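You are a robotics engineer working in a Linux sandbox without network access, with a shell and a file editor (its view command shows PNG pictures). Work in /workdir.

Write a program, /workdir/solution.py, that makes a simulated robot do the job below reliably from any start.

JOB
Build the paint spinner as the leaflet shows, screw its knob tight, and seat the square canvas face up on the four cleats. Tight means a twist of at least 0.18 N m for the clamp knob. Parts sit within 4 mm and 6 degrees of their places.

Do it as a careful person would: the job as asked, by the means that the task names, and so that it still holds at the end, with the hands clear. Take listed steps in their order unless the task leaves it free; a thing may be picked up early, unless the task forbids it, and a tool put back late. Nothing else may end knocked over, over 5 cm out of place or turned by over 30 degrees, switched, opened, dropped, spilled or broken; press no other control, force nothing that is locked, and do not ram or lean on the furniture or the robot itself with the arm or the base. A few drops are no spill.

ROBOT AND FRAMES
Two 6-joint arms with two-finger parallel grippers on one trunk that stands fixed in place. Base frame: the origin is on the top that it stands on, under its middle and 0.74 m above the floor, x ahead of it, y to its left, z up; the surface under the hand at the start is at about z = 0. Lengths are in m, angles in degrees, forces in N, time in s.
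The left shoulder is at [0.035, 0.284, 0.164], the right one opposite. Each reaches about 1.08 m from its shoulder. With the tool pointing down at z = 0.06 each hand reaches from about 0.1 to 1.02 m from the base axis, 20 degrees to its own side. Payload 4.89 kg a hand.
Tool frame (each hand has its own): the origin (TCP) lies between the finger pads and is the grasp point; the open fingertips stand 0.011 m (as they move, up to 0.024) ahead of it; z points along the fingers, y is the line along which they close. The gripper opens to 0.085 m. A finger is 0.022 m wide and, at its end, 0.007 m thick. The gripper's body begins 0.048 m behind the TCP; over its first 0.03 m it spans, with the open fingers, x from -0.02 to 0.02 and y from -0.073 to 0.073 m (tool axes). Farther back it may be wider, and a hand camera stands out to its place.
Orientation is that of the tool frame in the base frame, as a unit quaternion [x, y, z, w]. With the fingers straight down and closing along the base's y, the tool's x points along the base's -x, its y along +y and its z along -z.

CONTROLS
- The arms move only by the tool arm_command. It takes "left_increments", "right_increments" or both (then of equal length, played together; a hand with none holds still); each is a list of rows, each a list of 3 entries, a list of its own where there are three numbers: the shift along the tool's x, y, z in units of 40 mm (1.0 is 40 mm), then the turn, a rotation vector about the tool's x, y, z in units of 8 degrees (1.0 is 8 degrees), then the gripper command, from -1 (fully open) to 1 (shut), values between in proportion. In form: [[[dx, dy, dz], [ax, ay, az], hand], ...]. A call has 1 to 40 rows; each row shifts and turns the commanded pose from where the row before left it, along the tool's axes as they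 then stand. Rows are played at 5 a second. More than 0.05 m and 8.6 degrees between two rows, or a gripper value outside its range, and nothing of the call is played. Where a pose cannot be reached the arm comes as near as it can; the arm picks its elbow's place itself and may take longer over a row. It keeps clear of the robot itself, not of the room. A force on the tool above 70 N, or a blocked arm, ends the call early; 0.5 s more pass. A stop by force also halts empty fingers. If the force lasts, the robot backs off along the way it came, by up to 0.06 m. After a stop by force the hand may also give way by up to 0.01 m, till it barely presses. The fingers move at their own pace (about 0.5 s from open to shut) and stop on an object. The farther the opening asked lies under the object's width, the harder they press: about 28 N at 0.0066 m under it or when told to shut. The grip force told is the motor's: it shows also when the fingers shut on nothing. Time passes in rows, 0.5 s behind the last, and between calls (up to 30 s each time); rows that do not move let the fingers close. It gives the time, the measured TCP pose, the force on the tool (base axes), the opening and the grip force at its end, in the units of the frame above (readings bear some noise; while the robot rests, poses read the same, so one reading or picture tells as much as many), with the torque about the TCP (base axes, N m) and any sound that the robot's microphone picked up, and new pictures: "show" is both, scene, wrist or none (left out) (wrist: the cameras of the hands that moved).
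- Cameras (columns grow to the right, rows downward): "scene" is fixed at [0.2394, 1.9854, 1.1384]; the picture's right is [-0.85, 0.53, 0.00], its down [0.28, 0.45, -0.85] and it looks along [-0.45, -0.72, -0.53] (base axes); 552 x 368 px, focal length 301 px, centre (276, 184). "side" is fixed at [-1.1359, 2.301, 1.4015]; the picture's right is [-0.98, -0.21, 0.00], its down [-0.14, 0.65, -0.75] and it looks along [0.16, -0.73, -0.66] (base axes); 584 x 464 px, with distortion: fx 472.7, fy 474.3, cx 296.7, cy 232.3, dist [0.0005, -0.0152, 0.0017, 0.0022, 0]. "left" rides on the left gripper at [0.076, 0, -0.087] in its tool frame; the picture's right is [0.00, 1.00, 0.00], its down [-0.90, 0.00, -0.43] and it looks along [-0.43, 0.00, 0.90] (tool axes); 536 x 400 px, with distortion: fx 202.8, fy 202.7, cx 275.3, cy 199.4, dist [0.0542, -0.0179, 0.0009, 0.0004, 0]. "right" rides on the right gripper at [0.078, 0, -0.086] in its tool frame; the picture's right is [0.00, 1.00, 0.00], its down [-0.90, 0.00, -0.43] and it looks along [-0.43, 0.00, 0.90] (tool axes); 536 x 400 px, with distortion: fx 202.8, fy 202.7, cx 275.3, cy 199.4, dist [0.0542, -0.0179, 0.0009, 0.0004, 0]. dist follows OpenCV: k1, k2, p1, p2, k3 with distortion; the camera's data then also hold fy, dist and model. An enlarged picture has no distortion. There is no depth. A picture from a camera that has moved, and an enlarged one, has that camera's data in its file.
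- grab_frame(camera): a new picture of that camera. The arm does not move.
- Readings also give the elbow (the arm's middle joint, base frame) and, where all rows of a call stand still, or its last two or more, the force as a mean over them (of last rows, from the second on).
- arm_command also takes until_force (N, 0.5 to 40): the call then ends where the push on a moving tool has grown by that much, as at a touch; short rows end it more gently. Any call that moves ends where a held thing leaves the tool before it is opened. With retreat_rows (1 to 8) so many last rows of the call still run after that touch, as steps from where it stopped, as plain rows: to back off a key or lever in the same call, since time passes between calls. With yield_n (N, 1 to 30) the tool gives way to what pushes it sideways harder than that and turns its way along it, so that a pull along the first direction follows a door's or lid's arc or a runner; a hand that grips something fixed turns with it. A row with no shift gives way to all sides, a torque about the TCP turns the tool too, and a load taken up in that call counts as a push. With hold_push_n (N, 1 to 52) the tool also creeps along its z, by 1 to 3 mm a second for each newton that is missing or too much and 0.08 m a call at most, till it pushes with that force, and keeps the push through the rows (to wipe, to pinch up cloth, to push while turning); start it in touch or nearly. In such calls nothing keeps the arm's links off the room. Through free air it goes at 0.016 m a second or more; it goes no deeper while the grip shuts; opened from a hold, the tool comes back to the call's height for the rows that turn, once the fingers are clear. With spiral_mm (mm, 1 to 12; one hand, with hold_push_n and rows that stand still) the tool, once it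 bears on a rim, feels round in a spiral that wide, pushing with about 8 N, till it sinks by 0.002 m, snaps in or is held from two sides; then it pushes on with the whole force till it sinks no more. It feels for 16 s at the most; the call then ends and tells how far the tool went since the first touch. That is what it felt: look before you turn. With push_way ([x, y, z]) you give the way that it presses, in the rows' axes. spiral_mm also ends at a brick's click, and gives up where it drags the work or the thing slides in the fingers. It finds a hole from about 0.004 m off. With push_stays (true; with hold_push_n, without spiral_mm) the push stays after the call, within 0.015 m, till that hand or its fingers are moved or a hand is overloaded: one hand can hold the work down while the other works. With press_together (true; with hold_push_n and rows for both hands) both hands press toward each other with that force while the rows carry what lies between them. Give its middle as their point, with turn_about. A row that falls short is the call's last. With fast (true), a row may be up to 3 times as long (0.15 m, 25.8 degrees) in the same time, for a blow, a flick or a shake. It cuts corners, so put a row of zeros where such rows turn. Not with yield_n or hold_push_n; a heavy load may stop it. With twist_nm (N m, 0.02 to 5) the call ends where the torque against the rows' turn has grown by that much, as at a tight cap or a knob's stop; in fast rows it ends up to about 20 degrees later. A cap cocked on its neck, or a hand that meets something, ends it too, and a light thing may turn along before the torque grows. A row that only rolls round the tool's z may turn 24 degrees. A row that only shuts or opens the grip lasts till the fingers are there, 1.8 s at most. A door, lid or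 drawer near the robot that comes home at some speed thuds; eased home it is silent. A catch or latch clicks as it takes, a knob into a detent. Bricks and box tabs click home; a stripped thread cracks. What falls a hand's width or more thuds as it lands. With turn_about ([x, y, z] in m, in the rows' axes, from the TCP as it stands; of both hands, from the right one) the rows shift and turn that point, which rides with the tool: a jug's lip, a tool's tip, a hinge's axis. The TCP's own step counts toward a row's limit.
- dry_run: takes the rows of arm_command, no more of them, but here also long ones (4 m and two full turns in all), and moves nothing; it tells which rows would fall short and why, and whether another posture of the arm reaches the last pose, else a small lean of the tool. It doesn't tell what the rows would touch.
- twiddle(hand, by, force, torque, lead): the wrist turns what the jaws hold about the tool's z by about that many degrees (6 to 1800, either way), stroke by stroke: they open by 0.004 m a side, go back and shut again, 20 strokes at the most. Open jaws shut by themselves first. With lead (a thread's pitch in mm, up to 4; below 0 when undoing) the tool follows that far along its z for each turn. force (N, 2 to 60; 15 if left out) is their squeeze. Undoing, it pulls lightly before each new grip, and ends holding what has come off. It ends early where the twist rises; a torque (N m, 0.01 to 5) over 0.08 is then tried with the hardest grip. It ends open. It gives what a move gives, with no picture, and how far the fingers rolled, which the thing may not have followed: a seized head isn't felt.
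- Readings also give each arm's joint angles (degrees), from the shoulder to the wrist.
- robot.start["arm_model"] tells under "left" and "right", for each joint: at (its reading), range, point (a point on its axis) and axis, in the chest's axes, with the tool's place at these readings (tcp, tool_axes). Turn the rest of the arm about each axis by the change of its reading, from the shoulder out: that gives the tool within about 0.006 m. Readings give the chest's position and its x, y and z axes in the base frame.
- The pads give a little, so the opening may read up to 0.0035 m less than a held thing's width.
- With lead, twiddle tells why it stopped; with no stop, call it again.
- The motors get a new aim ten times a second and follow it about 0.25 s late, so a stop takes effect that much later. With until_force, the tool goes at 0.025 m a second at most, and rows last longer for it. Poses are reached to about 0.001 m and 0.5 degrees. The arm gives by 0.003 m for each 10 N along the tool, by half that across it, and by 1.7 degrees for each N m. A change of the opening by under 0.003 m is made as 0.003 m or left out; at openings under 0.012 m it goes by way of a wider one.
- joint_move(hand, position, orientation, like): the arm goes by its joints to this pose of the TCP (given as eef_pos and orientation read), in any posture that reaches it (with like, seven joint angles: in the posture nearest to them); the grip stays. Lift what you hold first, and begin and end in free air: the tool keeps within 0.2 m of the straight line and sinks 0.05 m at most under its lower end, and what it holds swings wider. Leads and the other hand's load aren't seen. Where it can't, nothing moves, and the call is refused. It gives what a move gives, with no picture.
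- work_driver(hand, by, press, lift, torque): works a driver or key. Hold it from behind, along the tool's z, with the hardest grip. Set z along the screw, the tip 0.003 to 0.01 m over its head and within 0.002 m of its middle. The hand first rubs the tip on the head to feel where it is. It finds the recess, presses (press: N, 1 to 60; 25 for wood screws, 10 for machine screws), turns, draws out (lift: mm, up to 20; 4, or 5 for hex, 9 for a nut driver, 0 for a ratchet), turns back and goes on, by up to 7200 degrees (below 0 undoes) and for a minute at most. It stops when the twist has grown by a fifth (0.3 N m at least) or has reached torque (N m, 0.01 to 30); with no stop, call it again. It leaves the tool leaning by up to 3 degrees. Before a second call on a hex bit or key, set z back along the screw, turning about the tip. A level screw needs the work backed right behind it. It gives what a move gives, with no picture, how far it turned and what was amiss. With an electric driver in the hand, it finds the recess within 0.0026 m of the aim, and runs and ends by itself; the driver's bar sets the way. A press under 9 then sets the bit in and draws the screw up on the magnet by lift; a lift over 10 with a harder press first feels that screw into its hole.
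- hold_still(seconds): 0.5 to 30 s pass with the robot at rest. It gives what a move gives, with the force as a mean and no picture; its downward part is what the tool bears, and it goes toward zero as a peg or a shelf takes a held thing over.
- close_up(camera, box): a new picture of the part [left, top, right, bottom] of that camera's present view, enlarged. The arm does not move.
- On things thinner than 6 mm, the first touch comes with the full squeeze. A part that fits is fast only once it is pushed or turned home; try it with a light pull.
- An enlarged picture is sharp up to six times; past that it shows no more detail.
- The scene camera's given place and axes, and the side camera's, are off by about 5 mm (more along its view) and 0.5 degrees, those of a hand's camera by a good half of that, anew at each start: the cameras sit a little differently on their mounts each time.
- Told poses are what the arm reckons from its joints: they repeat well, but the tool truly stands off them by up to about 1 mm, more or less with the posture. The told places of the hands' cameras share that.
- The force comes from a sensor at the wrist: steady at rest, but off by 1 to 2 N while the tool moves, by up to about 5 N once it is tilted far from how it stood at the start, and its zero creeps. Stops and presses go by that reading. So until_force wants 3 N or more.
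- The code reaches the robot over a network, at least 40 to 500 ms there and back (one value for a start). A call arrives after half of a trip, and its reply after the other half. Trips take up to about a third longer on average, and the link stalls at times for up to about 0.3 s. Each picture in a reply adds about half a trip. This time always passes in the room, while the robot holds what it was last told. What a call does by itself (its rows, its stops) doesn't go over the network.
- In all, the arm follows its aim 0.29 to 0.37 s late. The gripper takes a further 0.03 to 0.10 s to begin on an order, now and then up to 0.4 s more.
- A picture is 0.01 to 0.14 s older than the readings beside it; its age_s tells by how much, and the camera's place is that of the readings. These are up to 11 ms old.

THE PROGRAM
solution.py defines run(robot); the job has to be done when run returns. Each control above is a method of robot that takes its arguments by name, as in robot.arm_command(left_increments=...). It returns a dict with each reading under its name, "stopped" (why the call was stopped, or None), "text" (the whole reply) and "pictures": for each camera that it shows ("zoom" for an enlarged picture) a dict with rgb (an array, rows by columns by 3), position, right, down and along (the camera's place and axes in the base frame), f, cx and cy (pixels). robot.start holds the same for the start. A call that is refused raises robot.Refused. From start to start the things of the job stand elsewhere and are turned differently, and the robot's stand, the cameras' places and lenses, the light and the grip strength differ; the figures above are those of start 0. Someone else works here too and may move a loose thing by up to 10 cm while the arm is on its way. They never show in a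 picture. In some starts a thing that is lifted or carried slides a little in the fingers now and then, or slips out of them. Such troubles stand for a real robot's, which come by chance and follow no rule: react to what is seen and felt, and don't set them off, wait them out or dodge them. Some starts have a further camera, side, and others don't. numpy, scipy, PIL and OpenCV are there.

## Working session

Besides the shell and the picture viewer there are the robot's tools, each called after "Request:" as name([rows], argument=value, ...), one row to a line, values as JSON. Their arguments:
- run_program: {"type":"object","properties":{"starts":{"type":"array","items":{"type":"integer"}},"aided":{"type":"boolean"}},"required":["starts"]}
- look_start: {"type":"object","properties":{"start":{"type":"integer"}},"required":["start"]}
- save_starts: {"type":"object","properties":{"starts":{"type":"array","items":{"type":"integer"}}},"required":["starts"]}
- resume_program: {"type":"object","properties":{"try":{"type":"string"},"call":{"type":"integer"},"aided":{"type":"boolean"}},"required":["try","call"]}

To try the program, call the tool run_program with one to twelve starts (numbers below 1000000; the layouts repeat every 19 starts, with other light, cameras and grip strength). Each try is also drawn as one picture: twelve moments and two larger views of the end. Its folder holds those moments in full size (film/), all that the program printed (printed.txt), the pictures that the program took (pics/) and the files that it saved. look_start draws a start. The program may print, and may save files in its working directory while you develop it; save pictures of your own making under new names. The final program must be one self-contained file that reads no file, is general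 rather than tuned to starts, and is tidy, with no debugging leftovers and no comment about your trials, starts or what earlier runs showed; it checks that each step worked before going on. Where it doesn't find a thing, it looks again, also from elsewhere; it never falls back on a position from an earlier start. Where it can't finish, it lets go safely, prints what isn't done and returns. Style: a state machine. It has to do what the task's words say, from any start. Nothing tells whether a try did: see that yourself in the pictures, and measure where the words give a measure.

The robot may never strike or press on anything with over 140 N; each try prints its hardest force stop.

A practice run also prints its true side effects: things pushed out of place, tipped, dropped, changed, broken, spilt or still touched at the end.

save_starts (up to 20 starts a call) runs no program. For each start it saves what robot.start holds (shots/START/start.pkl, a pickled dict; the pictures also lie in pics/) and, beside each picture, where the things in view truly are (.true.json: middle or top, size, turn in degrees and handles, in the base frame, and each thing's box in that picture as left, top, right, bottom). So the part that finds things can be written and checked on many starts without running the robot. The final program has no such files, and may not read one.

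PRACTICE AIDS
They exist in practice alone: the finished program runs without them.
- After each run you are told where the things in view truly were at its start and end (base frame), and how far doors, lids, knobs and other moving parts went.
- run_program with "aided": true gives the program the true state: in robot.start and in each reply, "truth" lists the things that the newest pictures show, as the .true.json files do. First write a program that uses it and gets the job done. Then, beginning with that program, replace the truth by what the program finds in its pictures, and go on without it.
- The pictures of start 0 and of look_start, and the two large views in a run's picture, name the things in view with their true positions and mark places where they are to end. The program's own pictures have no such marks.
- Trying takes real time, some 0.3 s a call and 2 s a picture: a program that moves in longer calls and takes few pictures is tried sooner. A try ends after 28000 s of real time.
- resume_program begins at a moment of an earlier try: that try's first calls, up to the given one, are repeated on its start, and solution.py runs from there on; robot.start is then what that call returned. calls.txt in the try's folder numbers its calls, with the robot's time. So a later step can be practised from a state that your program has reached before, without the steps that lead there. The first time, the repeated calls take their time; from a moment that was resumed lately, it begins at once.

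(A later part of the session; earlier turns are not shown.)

```bash
cd /workdir && cat src/g_plan.py
```

```text
# ---------------------------------------------------------------------------------------- planning

FAR = 0.03                          # gaps wider than this need not be known
TRAVEL_FLOOR = 0.085                # the hands travel above every loose part
HAND_SPHERES = np.array([(0, side * y, z, r) for side in (-1, 1) for y, z, r in ((30, 0, 30), (38, -40, 38), (33, -80, 42))]
                        + [(82, 0, -98, 26), (50, 0, -118, 22), (-33, 0, -100, 36)]) * MM
PARKS = [np.array([swivel, lift, bend, lift + bend, 90.0, -15.0])
         for swivel in (-25, -50, -75, -105, 10, 45, 80) for lift, bend in ((-22, 80), (-36, 100), (-18, 50))]
SIDEWAYS_EXIT = 0.035               # how far the fingers draw back off the canvas before they rise
CLASPS = [pose(CANVAS.middle + (along, 0, 0), tool_down(0, pitch))       # of the pair of hands, in the canvas's frame
          for along, pitch in ((0, 0), (0.025, 0), (0, 25), (0.025, -25))]
CLASP_HOVER = pose(-0.12 * UP)              # from where the pair comes in
CLASP_HEIGHT = 0.165                        # at which it is carried, over the cleats
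CLASP_OPEN, CLASP_SHUT = 0.17, 0.143       # the pair's spread; the arms give by what the canvas is wider
OVERLOOKS = ((0.22, 20), (0.28, 20), (0.28, 0), (0.3, 40))       # distance from the spinner, pitch
UNDERLOOKS = ((0.2, 52), (0.2, 64), (0.28, 52), (0.2, 42))       # from here the cleats show under the canvas


class Space:
    """A set of things to keep clear of."""

    def __init__(self, things):
        solids = [(solid, thing.pose) for thing in things for solid in thing.shape.solids]
        self.planes = [solid.planes @ inverse(place) for solid, place in solids]
        self.low, self.high = (np.array([bound(apply(place, solid.corners), 0) for solid, place in solids]).reshape(-1, 3)
                               for bound in (np.min, np.max))

    def gap(self, points, radii=0.0):
        radii = np.broadcast_to(radii, len(points))
        gap, pad = FAR, FAR + radii.max()
        for k in np.flatnonzero(np.all((self.low < points.max(0) + pad) & (self.high > points.min(0) - pad), axis=1)):
            near = np.all((points > self.low[k] - pad) & (points < self.high[k] + pad), axis=1)
            if near.any():
                gap = min(gap, ((points[near] @ self.planes[k][:, :3].T + self.planes[k][:, 3]).max(1) - radii[near]).min())
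        return gap


def sphere_gap(a, b):
    return (cdist(a[:, :3], b[:, :3]) - a[:, 3:] - b[:, 3]).min()


def hand_points(tool, opening):
    return apply(tool, np.vstack([fingers_at(tool, opening).shape.skin, WRIST.skin]))


class Posture:
    """An arm at certain joint angles, as spheres."""

    def __init__(self, arm, q):
        self.arm, self.q, self.tool = arm, q, arm.model.forward(q)
        self.branch = 1 if q[4] >= 0 else -1
        self.inner, self.outer = arm.model.spheres(q)
        self.hand = np.c_[apply(self.tool, HAND_SPHERES[:, :3]), HAND_SPHERES[:, 3]]
        self.spheres = np.vstack([self.inner, self.outer, self.hand])

    @staticmethod
    def at(arm, tool, branch=1):
        """The posture for a pose of the tool, or None if there is none that steers well."""
        q = arm.model.solve(tool, branch)
        return Posture(arm, q) if q is not None and 11 < abs(q[4]) < 165 else None

    @staticmethod
    def of(arm):
        return Posture.at(arm, arm.aim, arm.branch) or Posture(arm, arm.joints)

    def shifted(self, by):
        return Posture.at(self.arm, shifted(self.tool, by), self.branch)

    def room(self, space):
        """How far the links keep clear of the space, and the arm of itself."""
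        links = np.vstack([self.inner[10:], self.outer])
        return min(sphere_gap(np.vstack([self.outer[9:], self.hand]), self.inner[:21]) - 0.018,
                   sphere_gap(np.vstack([self.outer[-4:], self.hand]), self.outer[:9]),
                   space.gap(links[:, :3], links[:, 3]))

    def is_clear(self, space):
        return self.room(space) > 0.012

    def meets(self, other, margin=0.024):
        return sphere_gap(self.spheres, other.spheres) < margin

    @property
    def eye(self):
        return apply(self.tool, self.arm.camera.mount[:3, 3])

    def sight(self, point, radius):
        """Spheres that fill the camera's view of so much around a point."""
        return np.c_[np.linspace(self.eye, point, 8), np.linspace(0, radius, 8)]

    def steps_to(self, other):
        return max(np.abs(other.q - self.q).max() / 6, norm(other.tool[:3, 3] - self.tool[:3, 3]) / 0.028)

    @property
    def strain(self):
        """How awkward it is: near a joint's limit, folded up, stretched out, singular or across."""
        bend, wrist, roll = self.q[2], abs(self.q[4]), abs(self.q[5])
        return (max(bend - 143, 0) / 10 + max(55 - bend, 0) / 25 + max(30 - wrist, wrist - 150, 0) / 8
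                + max(roll - 140, 0) / 20 + roll / 600 + 3 * max(-self.arm.model.side * self.tool[1, 3] - 0.1, 0))


class Router:
    """Finds the way of an arm, with what it holds, from one pose in free air to another."""

    chance = np.random.default_rng(0)

    def __init__(self, scene, arm):
        self.arm = arm
        self.space = Space(scene.obstacles(arm.load))
        self.load = apply(arm.grip, arm.load.shape.skin) if arm.load else np.zeros((1, 3))

    def body(self, tool):
        return np.vstack([hand_points(tool, self.arm.width), apply(tool, self.load)])

    def load_spheres(self, posture):
        return np.insert(apply(posture.tool, self.load[::7]), 3, 0.02, axis=1)

    def slacks(self, posture, other):
        """By how much each gap is wider than a travelling arm needs; the first two are to the robot."""
        yield sphere_gap(posture.spheres, other.spheres) - 0.021
        yield sphere_gap(self.load_spheres(posture), np.vstack([other.spheres, posture.inner, posture.outer[:16]]))
        yield posture.room(self.space) - 0.01
        body = self.body(posture.tool)
        yield body[:, 2].min() - TRAVEL_FLOOR
        yield self.space.gap(body) - 0.018

    def has_room(self, posture, other):
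        return min(itertools.islice(self.slacks(posture, other), 2)) > 0.002

    def viewpoint(self, tool):
        """The posture for a place to look from, if there is room for it."""
        posture = Posture.at(self.arm, tool)
        return posture if posture and posture.is_clear(self.space) and self.space.gap(self.body(tool)) > 0.015 else None

    def stops(self, start, goal):
        """Postures by way of which the arm might go: over both ends, and scattered between them."""
        for end, height in itertools.product((start, goal), (0.03, 0.06, 0.1, 0.15, 0.22)):
            yield end.shifted(height * UP)
            yield end.shifted(0.5 * height * UP + self.chance.normal(0, 0.05, 3))
            yield end.shifted(0.2 * height * UP + self.chance.normal(0, 0.03, 3))
        for spread in np.linspace(5, 40, 60):
            q = self.chance.normal(start.q + (goal.q - start.q) * self.chance.uniform(0, 1, 6), spread)
            q[3] = q[1] + q[2] + self.chance.normal(0, spread)
            yield Posture.at(self.arm, shifted(self.arm.model.forward(q), 0.06 * UP), np.sign(q[4]))

    def route(self, start, goal, other):
        """Postures that lead from start to goal past the other arm's posture, or None."""
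        ends = [(end, np.fromiter(self.slacks(end, other), float) - MM) for end in (start, goal)]

        def allows(posture):
            """Close to an end the gaps may be as narrow as they are there."""
            least = np.min([slacks + 0.5 * max(np.abs(posture.hand - end.hand)[:, :2].max() - 0.015, 0)
                            for end, slacks in ends], axis=0).clip(max=0)
            return (self.arm.model.solve(posture.tool, posture.branch) is not None
                    and all(slack > bound for slack, bound in zip(self.slacks(posture, other), least)))

        def leg(a, b):
            angles = np.linspace(a.q, b.q, int(a.steps_to(b)) + 2)
            if all(allows(Posture(self.arm, angles[k])) for k in sorted(range(1, len(angles) - 1), key=lambda k: k % 3)):
                return [Posture(self.arm, q) for q in angles]
            return None

        direct = leg(start, goal)
        if direct:
            return direct
        ahead = [goal] + [stop for stop in self.stops(start, goal) if stop and allows(stop)]
        ways, way, length = [], [start], 0.0
        while goal in ahead:
            ways += [(length + way[-1].steps_to(stop) + 2, stop, way) for stop in ahead]
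            ways.sort(key=lambda option: -option[0] - option[1].steps_to(goal))
            onward = None
            while not onward:
                if not ways:
                    return None
                length, stop, way = ways.pop()
                onward = stop in ahead and leg(way[-1], stop)
            way = way + onward
            ahead.remove(stop)
        return way


class Hold(NamedTuple):
    """A way to hold a part, in millimetres in its frame."""
    width: float
    height: float                   # of the point between the pads
    lowest: float                   # how low the fingertips may go
    pitches: tuple                  # how far the hand may lean from the part's axis
    cost: float = 0.0
    along: float = 0.0              # where along an arm
    depth: float = 10.0             # how far the fingertips go past the point at most


SHALLOW, STEEP = (0, 10, 20, 30, 40, 50), (0, 10, 20, 30, 40, 50, 60, 75, 90, 105, 120)
ARM_HOLDS = [Hold(22, 6, 1.8, SHALLOW[:3], cost, side * x) for side in (-1, 1) for x, cost in ((43, 0), (58, 1), (79, 3))]
HOLDS = {BEARING: [Hold(31, 5, 1.8, SHALLOW)], KNOB: [Hold(35, 10, 2.5, SHALLOW)],
         WASHER: [Hold(31, 2, -2, SHALLOW), Hold(31, 3, 1.2, SHALLOW, 2)],
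         HUB: [Hold(58, 29, 17, STEEP), Hold(8, 53, 44, STEEP, 1.5)], LOWER_ARM: ARM_HOLDS, UPPER_ARM: ARM_HOLDS,
         CLEAT: [Hold(27, 36.3, 23, STEEP), Hold(27, 36.3, 23, STEEP, 0.8, depth=5), Hold(10, 43, 39.3, SHALLOW, 2.5)]}


class Grasp(NamedTuple):
    tool: np.ndarray                # in the part's frame
    width: float
    cost: float
    leeway: float = 0.003           # by how much the fingers may close otherwise than to the width


def grasp_at(point, closing, fingers, depth, width, cost, aside=0.0):
    """The grasp that has this point between the pads, `depth` behind the fingertips."""
    axes = np.column_stack([np.cross(closing, fingers), closing, fingers])
    return Grasp(pose(point - axes @ (aside, 0, fingertip_reach(width) - depth), axes), width, cost)


def corner_offset(pitch):
    """Leaning fingers hold a low thing so far off their middle, toward their lowest corner."""
    return -np.sign(pitch) * np.interp(abs(pitch), (0, 20, 30, 40), (0, 5, 5.5, 8.5))


def grasps(part):
    """The grasps in which a part keeps its pose as the fingers close."""
    if part.shape is CANVAS and is_face_down(part.pose):
        return [grasp_at(0.065 * heading(bar) + 0.005 * UP, side * heading(bar), turn(pitch * heading(bar)) @ UP, 0, 0.02, 0)
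                for bar in range(0, 360, 90) for side in (-1, 1) for pitch in (-45, -30, 30, 45)]
    if part.shape is CANVAS:
        top = max((heading(a) for a in range(0, 360, 90)), key=lambda way: part.pose[2, :3] @ way)
        return [grasp_at(CANVAS.middle + 0.065 * top + along * np.cross(UP, top), side * UP,
                         turn((0, 0, lean)) @ -top, 0.009, 0.017, abs(lean) / 40 + 30 * abs(along))
                for lean in range(-45, 46, 15) for side in (-1, 1) for along in (0, -0.015, 0.015)]
    level = azimuth_of(np.cross(part.pose[2, :3], UP))
    azimuths = (-90, 90) if part.shape in ARMS else level + np.arange(0, 360, 15)
    found = []
    for hold, azimuth in itertools.product(HOLDS[part.shape], azimuths):
        for pitch in sorted({side * pitch for pitch in hold.pitches for side in (-1, 1)}):
            room, lean = hold.height - hold.lowest, np.radians(abs(pitch))
            aside = corner_offset(pitch) * (room < 10)
            depth = min((room - (11 - abs(aside)) * np.sin(lean)) / max(np.cos(lean), 0.01), hold.depth)
            if depth > 0:
                found.append(grasp_at(np.array([hold.along, 0, hold.height]) * MM, heading(azimuth),
                                      turn(pitch * heading(azimuth)) @ -UP, depth * MM, hold.width * MM,
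                                      hold.cost + abs(pitch) / (15 if room < 10 else 60), aside * MM))
    return found


def pinches(part):
    """Rough grasps from any side, close to the ground, good for moving a part out of a tight spot."""
    azimuths = yaw_of(part.pose) + np.arange(0, 360, 180 if part.shape in ARMS else 20)
    found = []
    for azimuth, pitch, roll in itertools.product(azimuths, range(-45, 46, 15), (0, -12, 12)):
        axes = turn(roll * heading(azimuth)) @ tool_down(azimuth, pitch)
        across = (part.corners - part.middle) @ axes[:, 1]
        grasp = grasp_at(part.middle + axes[:, 1] * (across.max() + across.min()) / 2, axes[:, 1], axes[:, 2], 0,
                         np.ptp(across), abs(roll) / 6 + 50 * np.ptp(across), corner_offset(pitch) * MM)
        lowest = min(fingers_at(grasp.tool, grasp.width + spare).corners[:, 2].min() for spare in (-0.015, 0.009))
        tool = shifted(grasp.tool, UP * (part.corners[:, 2].min() + 0.002 - lowest))
        found.append(grasp._replace(tool=inverse(part.pose) @ tool, leeway=grasp.width - 0.007))
    return [grasp for grasp in found if grasp.width < 0.075]


def lean_of(tool):
    return angle_between(tool[:3, 2], -UP)


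def lean_cost(tool):
    lean = lean_of(tool)
    return lean / 25 + (lean / 45) ** 2


def handiest(goals, tool):
    """Those goals of a part at which the hand, standing so in the part's frame, leans least."""
    steepness = -np.array(goals)[:, 2, :3] @ tool[:3, 2]
    return list(itertools.compress(goals, steepness > steepness.max() - 0.01))


class Reach(NamedTuple):
    """How a hand comes in to a pose: from `hover` straight to `there`, with its fingers so far apart."""
    cost: float
    there: Posture
    hover: Posture
    opening: float


class Planner:
    """Chooses the arm, the grasp and the postures with which to take a part to one of some goals."""

    def __init__(self, scene, part, shunned=()):
        self.scene, self.part, self.shunned = scene, part, shunned
        self.everything = Space(scene.obstacles(part))
        self.fixed = Space([scene.room, scene.board] + [thing for thing in scene.seats if thing is not part])
        self.loose = Space([scene.mast, scene.leaflets] + scene.known(part, *scene.seats))
        self.screens = [scene.mast, scene.leaflets] + scene.known(part, *scene.seats)

    def reach(self, arm, tool, back, openings, branch=1):
        postures = [Posture.at(arm, shifted(tool, k * back), branch) for k in (0, 1)]
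        if not all(posture and posture.is_clear(self.everything) for posture in postures):
            return None
        cost = max(p.strain for p in postures) + lean_cost(tool)
        cost += sum(3 for hand, old in self.shunned if hand is arm and norm(turn_vector((inverse(old) @ tool)[:3, :3])) < 25
                    and norm(old[:3, 3] - tool[:3, 3]) < 0.04)
        options = []
        for rank, opening in enumerate(openings):
            points = hand_points(tool, opening)
            gap = min(self.loose.gap(points + k * back) for k in (0, 0.3, 0.65, 1))
            if gap > 0.003 and min(self.fixed.gap(points + k * back) for k in (0, 0.5, 1)) > 0.001:
                options.append(Reach(cost + 0.7 * rank + 4 * max(1 - gap / 0.014, 0) ** 2, *postures, opening))
                if gap > 0.009:
                    break
        if not options:
            return None
        above = postures[1].shifted(0.07 * UP) or postures[1]
        for rank, park in enumerate(self.scene.parks[arm.other]):
            gap = min(sphere_gap(posture.spheres, park.spheres) for posture in (above, *postures))
            if gap > 0.024:
                best = min(options, key=lambda option: option.cost)
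                return best._replace(cost=best.cost + 0.5 * (rank > 0) + (gap < 0.034))
        return None

    def sees(self, reach, point):
        return not any(screen.hides([point], reach.hover.eye, 0.008)
                       for screen in self.screens if screen.distance([point])[0] > 0.009)

    def pick(self, arm, grasp):
        tool = self.part.pose @ grasp.tool
        if lean_of(tool) > 62 or not Posture.at(arm, tool) or self.fixed.gap(hand_points(tool, grasp.width)) < 0.3 * MM:
            return None
        tip = apply(tool, (0, 0, fingertip_reach(grasp.width)))
        rise = self.part.corners[:, 2].max() - tip[2] + 0.03
        openings = [min(grasp.width + spare, FULL_OPENING) for spare in (0.018, 0.009)]
        for way in [UP] + [-tool[:3, 2]] * (lean_of(tool) > 5):
            reach = self.reach(arm, tool, way * rise / max(way[2], 0.7), openings)
            if reach and abs(way @ tool[:3, 1]) < 0.12:
                return reach._replace(cost=reach.cost + grasp.cost + 5 * (not self.sees(reach, self.part.middle)))
        return None

    def put(self, arm, grip, width, goals, rise, budget=np.inf):
        """The best way to bring the part, held at `grip`, down onto one of the goals."""
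        goals = handiest(goals, inverse(grip))
        tools = [goal @ inverse(grip) for goal in goals]
        level_canvas = self.part.shape is CANVAS and is_face_up(goals[0])
        branches = (1, -1) if level_canvas else (1,)
        options = [(self.skew_cost(goal, tool), Posture.at(arm, tool, branch))
                   for goal, tool in zip(goals, tools) for branch in branches if self.skew_cost(goal, tool) < budget]
        best = None
        for skew, posture in sorted((o for o in options if o[1]), key=lambda o: round(o[0] + o[1].strain, 1)):
            if skew + posture.strain + lean_cost(posture.tool) + 0.1 > budget:
                break
            reach = self.reach(arm, posture.tool, rise * UP, [width + 0.01], posture.branch)
            if reach and skew + reach.cost < budget and (not level_canvas or self.watch_posts(reach)):
                budget = skew + reach.cost
                best = reach._replace(cost=budget)
        return best

    def viewpoints(self, stances):
        """Postures in which a hand's camera faces the spinner from these distances and pitches, the best first."""
        found = []
        for arm in self.scene.parks:
            router = Router(self.scene, arm)
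            for (rank, (distance, pitch)), yaw in itertools.product(enumerate(stances), range(0, 360, 20)):
                posture = router.viewpoint(pose(self.scene.top, tool_down(yaw, pitch)) @ pose((-0.042, 0, -distance)))
                if posture:
                    found.append((0.5 * rank + posture.strain, posture))
        return [posture for _, posture in sorted(found, key=lambda option: option[0])]

    def overlooks(self):
        return self.viewpoints(OVERLOOKS)

    def beside(self, put):
        """Where the hand that has put the canvas down draws back to, before it rises."""
        tool = put.there.tool @ pose(-SIDEWAYS_EXIT * UP)
        return self.reach(put.there.arm, tool, 0.04 * UP, [put.opening], put.there.branch)

    def watch_posts(self, put):
        """Where the other hand can watch while this one puts the canvas down."""
        away = self.beside(put)
        busy = away and np.vstack([posture.spheres for posture in (put.there, put.hover, away.there, away.hover)])
        return [post for post in self.overlooks if away and post.arm is not put.there.arm
                and sphere_gap(post.sight(self.scene.top, 0.07)[:-2], busy) > 0 and sphere_gap(post.spheres, busy) > 0.03]

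    def skew_cost(self, goal, tool):
        """A cleat is aimed best with the fingers closing along the cross's arm, which swings aside but cannot slide."""
        askew = abs(wrap(azimuth_of(goal[:3, 3] - self.scene.spinner[:3, 3]) - azimuth_of(tool[:3, 1]), 180))
        return max(askew - 8, 0) / 15 if self.part.shape is CLEAT else 0.0

    def transfer(self, choice, goals, rise, budget):
        """The grasp of this choice and the two reaches that cost least, or None."""
        ends = [(grasp, handiest(goals, grasp.tool)[0] @ grasp.tool) for grasp in choice if goals]
        options = [(grasp.cost + lean_cost(self.part.pose @ grasp.tool) + lean_cost(end), grasp)
                   for grasp, end in ends if lean_of(end) < 92]
        best = None
        for least, grasp in sorted(options, key=lambda option: option[0]):
            if least + 0.4 > budget:
                break
            for arm in self.scene.parks:
                pick = self.pick(arm, grasp)
                put = pick and self.put(arm, inverse(grasp.tool), grasp.width, goals, rise, budget - pick.cost)
                if put:
                    best, budget = (grasp, pick, put), pick.cost + put.cost
        return best

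    def stations(self):
        """Ways for one hand to come down over the knob while the other straddles an end of the cross, the best first."""
        spinner, options = self.scene.spinner, []
        over_knob = apply(spinner, (0, 0, 0.092 + fingertip_reach(0.035)))
        for arm in self.scene.parks:
            rolls = [pose(over_knob, tool_down(yaw)) for yaw in range(0, 360, 20)]
            workers = list(filter(None, (self.reach(arm, tool, 0.07 * UP, [0.05]) for tool in rolls)))
            swept = [worker.there.shifted(z * UP) for worker in workers for z in (-0.008, 0.03, 0.07)]
            for azimuth, pitch, lean in itertools.product(range(0, 360, 90), (35, 45, 60), range(-30, 31, 15)):
                end = spinner @ upright(0.107 * heading(azimuth) + 0.072 * UP, azimuth) @ pose(rotation=turn((lean, 0, 0)))
                tool = end @ pose(-0.005 * UP, tool_down(180, pitch)) @ pose(-0.023 * UP)
                helper = workers and self.reach(arm.other, tool, -0.05 * tool[:3, 2], [0.045])
                if not helper:
                    continue
                gap = min(sphere_gap(helper.there.spheres, posture.spheres) for posture in swept if posture)
                free = [worker for worker in workers if not helper.hover.meets(worker.hover)]
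                if gap > 0.005 and free:
                    worker = min(free, key=lambda worker: worker.cost)
                    options.append((worker.cost + helper.cost + abs(lean) / 15 + 2 * (gap < 0.02), worker, helper))
        return [option[1:] for option in sorted(options, key=lambda option: option[0])]

    def pair_postures(self, pair, tool, spread):
        """The postures of both arms for this pose of the pair, if there is room for them."""
        postures = [Posture.at(arm, hand) for arm, hand in pair.hands(tool, spread).items()]
        fit = all(posture and posture.is_clear(self.everything) and self.everything.gap(hand_points(posture.tool, 0)) > 0.002
                  for posture in postures)
        return postures if fit and not postures[0].meets(postures[1]) else None

    def hoists(self, goals):
        """Ways for both hands to carry the canvas face up to one of the goals: the pair, and its waypoints."""
        def has_access(tool):
            way_out = divide([tool, tool, tool @ CLASP_HOVER], 0.04)
            return all(self.pair_postures(pair, place, CLASP_OPEN) for place in way_out)

        def is_free(tool):
            return (self.everything.gap(apply(tool @ inverse(clasp), CANVAS.skin)) > 0.001
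                    and self.pair_postures(pair, tool, CLASP_SHUT))

        away = unit((self.part.middle - self.scene.top) * (1, 1, 0))
        for clasp, start, out in itertools.product(CLASPS, quarter_turns(self.part.pose), (0, 0.06, 0.12)):
            pair = Pair(list(self.scene.parks), start @ clasp, CLASP_OPEN)
            ends = sorted((goal @ clasp for goal in goals), key=lambda end: -end[:3, 1] @ start[:3, 1])
            for end in filter(has_access, ends[:len(ends) // 2]) if has_access(pair.aim) else ():
                lifted = shifted(pair.aim, 0.016 * UP)
                drawn = shifted(lifted, out * away)
                raised, over = (shifted(tool, (CLASP_HEIGHT - tool[2, 3]) * UP) for tool in (drawn, end))
                waypoints = [lifted, drawn, raised, over, shifted(end, 0.014 * UP)]
                if all(map(is_free, divide(waypoints, 0.02))):
                    yield pair, waypoints + [end]
                    break
```

```bash
cd /workdir && cat src/h_pilot.py
```

```text
# --------------------------------------------------------------------------------- moving and looking

class Pilot:
    """Brings the arms from place to place without touching anything."""

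    def __init__(self, scene):
        self.scene = scene

    def choose_parks(self, arms):
        space = Space([self.scene.room, self.scene.mast, self.scene.leaflets])
        for arm in arms:
            self.scene.parks[arm] = [park for park in (Posture(arm, q) for q in PARKS)
                                     if park.is_clear(space) and space.gap(park.hand[:, :3], park.hand[:, 3]) > 0.02]

    @staticmethod
    def follow(routes):
        """Moves along the routes in turn; tells whether there were any."""
        for route in routes or ():
            for singular, steps in itertools.groupby(zip(route, route[1:]), lambda step: min(abs(p.q[4]) for p in step) < 10):
                postures = [posture for _, posture in steps]
                if singular:
                    postures[-1].arm.swing_to(postures[-1].tool, postures[-1].q)
                else:
                    postures[-1].arm.glide(*[posture.tool for posture in postures], step=0.045)
        return bool(routes)

    def routes(self, start, waiting, goal, then=(), make_room=True):
        """The route on which the other arm makes room and the route to the goal, or None."""
        router, other_router = Router(self.scene, goal.arm), Router(self.scene, goal.arm.other)
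        parks = (park for park in [waiting] + self.scene.parks.get(goal.arm.other, []) * make_room
                 if all(router.has_room(posture, park) for posture in (goal, *then))
                 and (park is waiting or other_router.has_room(park, start)))
        for park in itertools.islice(parks, 5):
            way = router.route(start, goal, park)
            aside = way and ([park] if park is waiting else other_router.route(waiting, park, start))
            if aside:
                return [aside, way]
        return None

    def go(self, goal, then=(), make_room=True):
        """Moves an arm to a posture, with room for those in `then`; tells whether there was a way."""
        return self.follow(self.routes(Posture.of(goal.arm), Posture.of(goal.arm.other), goal, then, make_room))

    def routes_for_both(self, *goals):
        """The routes on which both arms get to their postures, in whichever order there is a way, or None."""
        for earlier, later in itertools.permutations(goals):
            routes = self.routes(Posture.of(earlier.arm), Posture.of(later.arm), earlier)
            more = routes and self.routes(routes[0][-1], earlier, later, make_room=False)
            if more:
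                return routes + more
        return None

    def park(self, arm):
        return any(self.go(park, make_room=False) for park in self.scene.parks.get(arm, []))

    def make_way(self, arm, spheres, margin=0.0):
        """Takes this arm and its load away from these spheres; tells whether they are clear of them."""
        def gap(posture):
            return sphere_gap(np.vstack([posture.spheres, router.load_spheres(posture)]), spheres) - margin

        router, here, other = Router(self.scene, arm), Posture.of(arm), Posture.of(arm.other)
        if gap(here) > 0:
            return True
        nearby = [here.shifted(0.2 * heading(azimuth) + 0.03 * UP) for azimuth in range(0, 360, 30) if arm.load]
        places = [place for place in nearby if place and min(router.slacks(place, other)) > 0]
        places += sorted(self.scene.parks[arm], key=gap, reverse=True)[:6]
        return any(self.go(place, make_room=False) for place in places if gap(place) > 0)

    def take_post(self, post):
        """Goes to where an empty hand has a free view of the spinner; tells whether it got there."""
        return not post.arm.load and self.go(post) and self.make_way(post.arm.other, post.sight(self.scene.top, 0.08))

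    def travel(self, goal, *then):
        if not (self.go(goal, then) or self.park(goal.arm) and self.go(goal, then)):
            raise Trouble(f"there is no free way for the {goal.arm.name} arm")

    def visit(self, arm, tool):
        """Goes to a place to look from, if there is room for it."""
        posture = Router(self.scene, arm).viewpoint(tool)
        return bool(posture) and self.go(posture)


LOOKOUTS = ((0.47, 0.33, -12), (0.34, 0.33, -30), (0.27, 0.08, -25), (0.45, 0.08, -12))     # x, y, pitch
FURTHER_LOOKOUTS = ((0.52, 0.2, 5), (0.5, 0.5, 0), (0.36, 0.52, -15), (0.25, 0.2, -15), (0.52, -0.03, 5))
SPINDLE_VIEWS = ((0, (70, 0, 200)), (-100, (50, 70, 170)), (-100, (10, 0, 120)),    # yaw, the tip in the tool frame
                 (0, (20, 0, 60)), (100, (10, 0, 120)), (100, (50, -70, 170)))
CLEAT_PATCH = np.array([(9, y, z) for y in (-4, 0, 4) for z in (13.5, 15.5, 17.5)]) * MM      # low on its body


class Lookout:
    """Keeps the scene up to date with the hand cameras."""

    def __init__(self, rig, scene, pilot):
        self.arms, self.scene, self.pilot = rig.arms, scene, pilot

    @staticmethod
    def overhead(arm):
        return pose((0.42, 0.38 * arm.model.side, 0.36), tool_down())

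    def sweep(self, lookouts, height=0.34):
        """Wide views of the table from these places, and from their mirror images."""
        views = []
        for arm in self.arms:
            if not arm.load:
                arm.jaws(FULL_OPENING)
            for x, y, pitch in lookouts:
                if self.pilot.visit(arm, pose((x, y * arm.model.side, height), tool_down(0, pitch))):
                    views.append(arm.camera.look_wide())
            self.pilot.visit(arm, self.overhead(arm))
        return views

    def calibrate(self, arm):
        """Finds how the camera truly sits, by looking at the spindle's tip from several sides."""
        foot, camera, seen = self.scene.foot, arm.camera, []
        tip = apply(foot.pose, SPINDLE_TIP.middle)
        for yaw, offset in SPINDLE_VIEWS:
            rotation = tool_down(yaw - 45 * arm.model.side)
            if self.pilot.visit(arm, pose(tip - rotation @ offset * MM, rotation)):
                view = camera.look_at(tip, 0.015)
                guess = search(view, SPINDLE_TIP, search(view, FOOT, [foot.pose], 0.018), 0.004)[0]
                fit = Fit([view], SPINDLE_TIP, guess, (0.003, 0.003, 0.003, 0, 0, 0))
                if fit.share > 0.25:
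                    seen.append((view, view.project(apply(fit.pose, SPINDLE_TIP.middle))))
        height = apply(self.scene.resting(FOOT, np.eye(3), foot.middle), SPINDLE_TIP.middle)[2]

        def misses(x):
            camera.correction = pose(x[3:6], turn(x[6:]))
            errors = [(view.project(x[:3]) - pixel) * view.pixel_size(x[:3]) / (0.12 * MM) for view, pixel in seen]
            return np.r_[np.ravel(errors), x[3:6] / (3 * MM), x[6:] / 0.25, (x[2] - height) / (0.3 * MM)]

        best = least_squares(misses, np.r_[tip, np.zeros(6)], x_scale=[MM] * 6 + [0.1] * 3).x
        if np.abs(misses(best)).max() > 6 or len(seen) < 4:
            camera.correction, foot.pose = np.eye(4), None
            raise Trouble(f"the {arm.name} camera's views of the spindle disagree")
        self.scene.place_spinner(pose(best[:3] - SPINDLE_TIP.middle))

    def inspect(self, arm, part):
        """Takes a close look at a loose part; where it is not found there, a wide one from higher up."""
        scene, before = self.scene, part.pose
        if part.shape is CANVAS and abs(tilt_of(before) - 90) > 6:
            return self.inspect_fallen_canvas([arm])
        view = arm.camera.look_at(part.corners, 0.012)
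        value, place = scene.examine(view, part.shape, part.middle, yaw_of(before), 0.01, scene.known(part))
        if value > (0.5 if tilt_of(before) < 45 else LIKELY):
            part.pose = most_like(part.shape, place, before)
            return True
        self.pilot.visit(arm, shifted(arm.aim, 0.18 * UP))
        scene.find([arm.camera.look_wide()], [part])
        return False

    def inspect_fallen_canvas(self, arms):
        """Measures with these hands' cameras how the canvas lies; tells whether it showed."""
        canvas = self.scene.canvas
        views = [arm.camera.look_at(canvas.corners, 0.012) for arm in arms]
        screens = self.scene.known(canvas) + [view.fingers for view in views]
        fit = Fit(views, CANVAS, canvas.pose, (0.003, 0.003, 0.002, 2, 2, 2), screens, reach=4 * MM)
        canvas.pose = fit.pose if fit.share > 0.45 else None
        return fit.share > 0.45

    @staticmethod
    def gauge(arm, watcher):
        """Measures how the held part lies between the fingers, with the camera of the watching hand."""
        part, tool, own = arm.load, arm.tool, watcher is arm
        near = part.corners.clip(tool[:3, 3] - 0.09, tool[:3, 3] + 0.09) if own else part.corners
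        screens = [fingers_at(tool, arm.width), Thing(WRIST, tool)] * (not own)
        pads = tool @ pose((0, 0, 0.015))
        slid = [pads @ pose(slide * MM * UP, turn((0, angle, 0))) @ inverse(pads) @ part.pose
                for slide in (0, 7, 14, 21) for angle in range(-32, 33, 4)]
        best = view = None
        for margin, reach, guesses in ((0.006, 0, [part.pose]), (0, 0.008, [part.pose]), (0.025, 0.02, slid)):
            view = watcher.camera.look_at(near, margin + 0.009 * (not own)) if margin else view
            for guess in search(view, part.shape, guesses, reach, screens, keep=3, level=not own) if reach else guesses:
                fit = Fit([view], part.shape, guess, (0.002, 0.001, 0.002, 1, 3, 1), screens, axes=tool[:3, :3])
                best = fit if best is None or fit.share > best.share + 0.05 else best
            if reach and best.share > 0.55:
                break
        if best.share < 0.35:
            raise Trouble(f"the {part.name} does not lie in the fingers as it should")
        part.pose, arm.grip = best.pose, inverse(tool) @ best.pose

    def peek(self, arm, group, radius):
        """A view of the spinner's middle, from a little aside if the hand or its load would hide the group."""
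        def shown(tool):
            eye = apply(tool, arm.camera.mount[:3, 3])
            outline = group.outline(apply(inverse(spinner), eye))[0]
            outline = apply(spinner, outline[np.hypot(*outline.T[:2]) < radius + MM])
            screens = fingers_at(tool, arm.width), Thing(arm.load.shape, tool @ arm.grip)
            return 1 - np.any([screen.hides(outline, eye) for screen in screens], axis=0).mean()

        spinner, here = self.scene.spinner, arm.aim
        ring = apply(spinner, [radius * heading(azimuth) + (group.middle[2] + z) * UP
                               for azimuth in range(0, 360, 45) for z in (-0.005, 0.025)])
        if arm.load and shown(here) < 0.33:
            asides = [shifted(here, 0.07 * heading(azimuth)) for azimuth in range(0, 360, 45)]
            if any(self.pilot.visit(arm, aside) for aside in sorted(asides, key=shown)[:3:-1]):
                view = arm.camera.look_at(ring, 0.003)
                arm.glide(here)
                return view
        return arm.camera.look_at(ring, 0.003)

    def locate(self, arm, *screens):
        """Measures where the spinner stands and how it is turned; it is trouble if it has moved far."""
        scene = self.scene
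        parts = [part for part in scene.seats if part not in (scene.foot, scene.bearing)] or list(scene.seats)
        group = Group([Thing(part.shape, scene.seats[part]) for part in parts])
        view = self.peek(arm, group, 0.12 if scene.covered else 0.03 if arm.load and scene.lower not in parts else 0.08)
        screens = scene.known(arm.load, *parts) + view.load + list(screens)

        def fit_within(reach, yaws):
            guesses = [scene.spinner @ upright((0, 0, 0), yaw) for yaw in (yaws if scene.hub in parts else [0])]
            guess = search(view, group, guesses, reach, screens)[0]
            return Fit([view], group, guess, (0.003, 0.003, 0, 0, 0, 3 * (scene.hub in parts)), screens)

        near = far = fit_within(0.006, range(-6, 7, 2))
        if near.share < 0.45:
            far = fit_within(0.03, range(0, 360, 3))
        scene.lost = max(near.share, far.share) < 0.3
        if scene.lost:
            raise Trouble("the spinner is not where it was")
        if far.share > near.share + 0.1:
            scene.place_spinner(far.pose)
            raise Trouble("the spinner has moved or turned")
        scene.place_spinner(near.pose)

    def overlook(self, posts):
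        """Gives the arm that has taken the first of these posts that can be taken."""
        for post in posts:
            if self.pilot.take_post(post):
                return post.arm
        raise Trouble("no hand finds a place from which to overlook the spinner")

    def missing_cleats(self):
        """The cleats that were built in but do not show in low views under the canvas."""
        scene, missing = self.scene, []
        unseen = [cleat for cleat in scene.cleats if cleat in scene.seats]
        for post in Planner(scene, None).viewpoints(UNDERLOOKS):
            patches = {cleat: apply(upright(cleat.pose[:3, 3], azimuth_of(post.eye - cleat.middle)), CLEAT_PATCH)
                       for cleat in unseen}
            shown = [cleat for cleat in unseen if not any(thing.hides(patches[cleat], post.eye, 1.5 * MM).any()
                                                          for thing in scene.known(cleat) + [scene.mast])]
            if shown and self.pilot.take_post(post):
                for cleat in shown:
                    view = post.arm.camera.look_at(patches[cleat], 0.03)
                    unseen.remove(cleat)
                    if sample(view.mask("red"), view.project(patches[cleat])[None]).mean() < 0.3:
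                        missing.append(cleat)
        return missing

    def find_hole(self, arm, goal):
        """The goal of a cleat, moved to just where its hole shows; the hand steps aside if the cleat hides it."""
        place, here, screens = upright(np.r_[goal[:2, 3], self.scene.lower.pose[2, 3]]), arm.aim, [arm.load]
        for aside in (0, 0.025, -0.025):
            if not aside or self.pilot.visit(arm, shifted(here, aside * heading(azimuth_of(here[:3, 0])))):
                view = arm.camera.look_at(apply(place, HOLE.middle), 0.012)
                guess = search(view, HOLE, [place], 0.004, screens)[0]
                fit = Fit([view], HOLE, guess, (0.002, 0.002, 0, 0, 0, 0), screens)
                if fit.share > 0.4:
                    return shifted(goal, fit.pose[:3, 3] - place[:3, 3])
        return goal

    def is_seated(self, arm, part, seat):
        """Whether the part shows down on its seat; its pose becomes the one at which it shows, or None."""
        shape, screens = part.shape, self.scene.known(part)
        guess = place = self.scene.spinner @ seat
        view = arm.camera.look_at(apply(place, shape.corners.clip(-0.08, 0.08)), 0.012)
        play = 0.002 if shape is CANVAS else 0.0005
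        if shape is CANVAS:
            guess = search(view, shape, [place @ upright((0, 0, 0), yaw) for yaw in range(-45, 45)], 0.02, screens)[0]
        fits = [Fit([view], shape, shifted(guess, rise * MM * UP), (play, play, 0.002, 1, 1, 2), screens)
                for rise in (0, *range(-9 if shape is KNOB else 3, 30, 3))]
        fit = max(fits, key=lambda fit: fit.share + 0.08 * (fit is fits[0]))
        part.pose = fit.pose if fit.share > 0.45 and shape is not CANVAS else None
        miss = apply(fit.pose, shape.middle) - apply(place, shape.middle)
        return fit.share > 0.45 and norm(miss[:2]) < 0.005 and miss[2] < 0.0045 and tilt_of(fit.pose) < 5
```

```bash
cd /workdir && grep -n "out of reach" runs/069_start47/log.txt | cut -c1-420 | head -12; echo; grep -n "out of reach" runs/069_start54/log.txt | cut -c1-420 | head; grep -n "^MAST" -A6 src/d_shapes.py; grep -l "robot's body" runs/*/log.txt
```

```text
10:  #50 arm_com right {} [0.1827, 0.419, 0.0691] F [-1.0, 0.2, 1.9] w 0.0493  ["right hand out of reach, approached as far as the arm can: row 26 (row 26: the arm would meet the robot's body; short by 0.004 m and 2.0 degrees)"]
11:TROUBLE approach a pose is out of reach
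16:  #52 arm_com right {} [0.181, 0.4217, 0.0824] F [-1.0, 0.3, 2.6] w 0.0493  ["right hand out of reach, approached as far as the arm can: row 39 (row 39: the arm would meet the robot's body; short by 0.015 m and 0.0 degrees)"]
17:TROUBLE approach a pose is out of reach
22:  #55 arm_com right {} [0.185, 0.4173, 0.0789] F [-0.7, 0.0, 2.2] w 0.0493  ["right hand out of reach, approached as far as the arm can: row 4 (row 4: the arm would meet the robot's body; short by 0.012 m and 5.0 degrees)"]
23:TROUBLE approach a pose is out of reach
32:  #61 arm_com right {} [0.1814, 0.4203, 0.0712] F [-0.8, 0.3, 2.0] w 0.0493  ["right hand out of reach, approached as far as the arm can: row 2 (row 2: the arm would meet the robot's body; short by 0.017 m and 0.0 degrees)"]
33:TROUBLE survey a pose is out of reach

284:  #405 arm_com right {} [0.2285, 0.0198, 0.285] F [1.0, 2.2, 0.5] w 0.0272  ['right hand out of reach, approached as far as the arm can: row 6 (row 6: the arm would meet the other arm; short by 0.012 m and 6.0 degrees)']
285:TROUBLE audit a pose is out of reach
177:MAST = Shape("camera mast", bulk=[lathe([(48, 0), (48, 45), (35, 95)], sides=12), block((-75, 88), (-32, 32), (90, 135)),
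178-                                  prism([(-22, 100), (28, 100), (-90, 950), (-150, 950)], (-24, 24), axis=1)])
179-
180-
181-@functools.cache
182-def finger_shape(opening):
183-    """The fingers and the palm in the tool frame, opened to so many whole millimetres."""
runs/018_start4/log.txt
runs/018_start6/log.txt
runs/029_start9/log.txt
runs/042_start28/log.txt
runs/069_start47/log.txt
```

```bash
cd /workdir && cat dev/trace.py dev/rec.py | head -120; cat runs/069_start47/printed.txt runs/069_start49/printed.txt
```

```text
NAMES={'foot':'spinner foot','bearing':'thrust bearing','hub':'spinner hub','washer':'brass washer','knob':'clamp knob','cleat':'canvas cleat','canvas':'square canvas'}
FITS=[]; EV=open('events.pkl','wb')
_fit=Fit.__init__
def fit_init(self,*a,**k): _fit(self,*a,**k); FITS.append(self.share)
Fit.__init__=fit_init
def vs(part):
    if part.pose is None: return part.name+' None'
    L=[t for t in TRUTH.get('last',[]) if t['name']==NAMES.get(part.name,part.name)]
    o='%s %s t%.0f y%.0f'%(part.name,(part.middle*1e3).round(1),tilt_of(part.pose),yaw_of(part.pose))
    if L:
        t=min(L,key=lambda t:norm(t['centre']-part.middle)); o+=' | err %s t%s y%s'%(((part.middle-t['centre'])*1e3).round(1),t['tilt'],t['yaw'])
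    return o
def snap(sc,arms): return dict(board=sc.board.pose,poses=[p.pose for p in sc.parts],seats={sc.parts.index(p):s for p,s in sc.seats.items()},spinner=sc.spinner,arms={a.name:dict(corr=a.camera.correction,tool=a.tool,aim=a.aim,q=a.joints,width=a.width,load=a.load and sc.parts.index(a.load),grip=a.grip) for a in arms})
def wrap_look(name):
    f=getattr(Lookout,name); static=isinstance(Lookout.__dict__[name],staticmethod)
    def g(self,*a,**k):
        TAG[0]=name; del FITS[:]; sc=self.scene; r='EXC'; n0=NV[0]; before=snap(sc,self.arms)
        part=next((x for x in a if x in sc.parts),None)
        if name=='gauge': part=a[0].load; g0=a[0].grip
        if name in('locate','calibrate'): part=sc.hub if sc.hub in sc.seats else sc.foot
        try: r=f(*a,**k) if static else f(self,*a,**k); return r
        finally:
            x=''
            if name=='gauge': x='d %s r %s w %.1f'%(((apply(a[0].grip,part.shape.middle)-apply(g0,part.shape.middle))*1e3).round(1),turn_vector(a[0].grip[:3,:3]@g0[:3,:3].T).round(1),a[0].width*1e3)
            if part: log('   ',name,'v%d'%(NV[0]-1),'sh %.2f'%max(FITS+[0]),r if isinstance(r,(bool,np.bool_,str)) else '',vs(part),x)
            pickle.dump(dict(kind=name,v0=n0,v1=NV[0],part=part and sc.parts.index(part),before=before,after=snap(sc,self.arms),share=max(FITS+[0]),result=r if isinstance(r,(bool,np.bool_,str)) else None),EV); EV.flush()
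    setattr(Lookout,name,g)
for n in('sweep','calibrate','inspect','gauge','locate','is_seated'): wrap_look(n)
def wrap_state(name):
    f=getattr(Job,name)
    def g(self):
        log(name.upper(),self.to_do[0].shape.name if self.to_do else '','#%d'%NC[0],'t%.0f'%self.rig.readings['time_s'],'cpu%.0f'%time.process_time())
        pickle.dump(dict(kind=name.upper(),call=NC[0],done=[LEAFLET.index(s) for s in self.done],origin=self.origin,before=snap(self.scene,self.rig.arms)),EV); EV.flush()
        try: r=f(self)
        except Trouble as t: log('TROUBLE',name,t); raise
        except Exception: log(traceback.format_exc()); raise
        if name=='plan' and r is State.APPROACH: log('    plan',self.arm.name,'detour' if self.detour else '','cost %.1f+%.1f lean %d/%d w %d'%(self.pick.cost,self.put.cost,lean_of(self.pick.there.tool),lean_of(self.put.there.tool),self.grasp_plan.width*1e3),self.pick.there.q.round(),self.put.there.q.round())
        if name=='survey': log('    ',[(p.name,None if p.pose is None else ((p.middle*1e3).round().astype(int).tolist(),int(tilt_of(p.pose)))) for p in self.scene.parts if p not in self.scene.seats])
        return r
    setattr(Job,name,g)
for s in State:
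    if s not in(State.END,State.DECIDE): wrap_state(s.name.lower())
_mc=Lookout.missing_cleats
def missing_cleats(self):
    TAG[0]='under'; n=NV[0]; m=_mc(self); log('    under v%d-%d missing %d'%(n,NV[0]-1,len(m))); return m
Lookout.missing_cleats=missing_cleats
_feel=Arm.feel
def feel(self,goal):
    f=_feel(self,goal); log('      feel',(self.tool[:3,3]*1e3).round(1),f); return f
Arm.feel=feel
_fh=Lookout.find_hole
def find_hole(self,arm,goal):
    TAG[0]='hole'; del FITS[:]; g=_fh(self,arm,goal); log('    hole v%d'%(NV[0]-1),'sh %.2f'%max(FITS),(g[:3,3]*1e3).round(1),'moved',((g-goal)[:2,3]*1e3).round(1),'out',unit((goal-self.scene.spinner)[:2,3]).round(2)); return g
Lookout.find_hole=find_hole
_pp=Pair._play
def pplay(self,t,s,**k):
    r=_pp(self,t,s,**k); log('      pair feel' if len(t)==5 else '      pair',(self.tool[:3,3]*1e3).round(1),'sp %.1f real %.1f sq %.1f'%(self.spread*1e3,norm(np.subtract(*[a.tool[:3,3] for a in self.sides]))*1e3,self.squeeze),[a.force.tolist() for a in self.sides],[(t['centre'],t['tilt'],t['yaw']) for t in TRUTH.get('last',[]) if t['name']=='square canvas'] if 0 else ''); return r
Pair._play=pplay
_ic=Lookout.inspect_fallen_canvas
def ic(self,arms):
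    TAG[0]='canvas'; del FITS[:]; r=_ic(self,arms); log('    inspect_canvas v%d'%(NV[0]-1),'sh %.2f'%FITS[-1],r,vs(self.scene.canvas)); return r
Lookout.inspect_fallen_canvas=ic

# ---- development only
import pickle, time, traceback
np.set_printoptions(precision=4,suppress=True,linewidth=200)
LOG=open('log.txt','w',buffering=1)
def log(*a): print(*a,file=LOG)
VIEWS=open('views.pkl','wb'); NV=[0]; TRUTH={}; TAG=['']; NC=[0]
_call=Rig.call
def call(self,control,**kw):
    r=_call(self,control,**kw); NC[0]+=1
    if r.get('truth') and r.get('pictures'): TRUTH['last']=r['truth']
    if control=='close_up':
        arm=self.left if kw['camera']=='left' else self.right
        p=dict(r['pictures']['zoom']); p['rgb']=cv2.imencode('.png',np.ascontiguousarray(p['rgb']))[1]
        pickle.dump(dict(i=NV[0],tag=TAG[0],pic=p,hand=arm.name,mount=arm.camera.mount,corr=arm.camera.correction,width=arm.width,truth=r.get('truth'),q=arm.joints,call=NC[0]),VIEWS); VIEWS.flush(); NV[0]+=1
    elif control!='dry_run':
        opt={k:v for k,v in kw.items() if 'increments' not in k and k not in('push_way','like','position','orientation')}
        extra=[x for x in r['text'].split('\n') if not x.startswith(('left_','right_','chest','time_s','head','left joints','right joints','stopped'))]
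        if opt or r['stopped'] or extra:
            h=kw.get('hand') or ('left' if 'left_increments' in kw else 'right')
            st=r['stopped']; st='TOUCH' if st and 'changed by as much' in st else st
            log(f'  #{NC[0]}',control[:7],h,opt,r[h+'_eef_pos'],'F',r[h+'_contact_force'],'w',r[h+'_width'],st or '',extra or '')
    return r
Rig.call=call
_rig=Rig.__init__
def rig_init(self,robot):
    pickle.dump(dict(robot.start),open('start.pkl','wb')); _rig(self,robot)
Rig.__init__=rig_init
APPROACH: a pose is out of reach
APPROACH: a pose is out of reach
APPROACH: a pose is out of reach
APPROACH: the bearing is not where it was
SURVEY: a pose is out of reach
CARRY: the lower arm slipped out of the fingers
APPROACH: the washer is not where it was
The spinner is built, its knob is tight and the canvas is seated.
APPROACH: the bearing lies otherwise than it seemed to
APPROACH: the bearing lies otherwise than it seemed to
APPROACH: the bearing lies otherwise than it seemed to
CARRY: the cleat slipped out of the fingers
CARRY: the canvas slipped out of the fingers
APPROACH: the canvas is not where it was
The spinner is built, its knob is tight and the canvas is seated.
```

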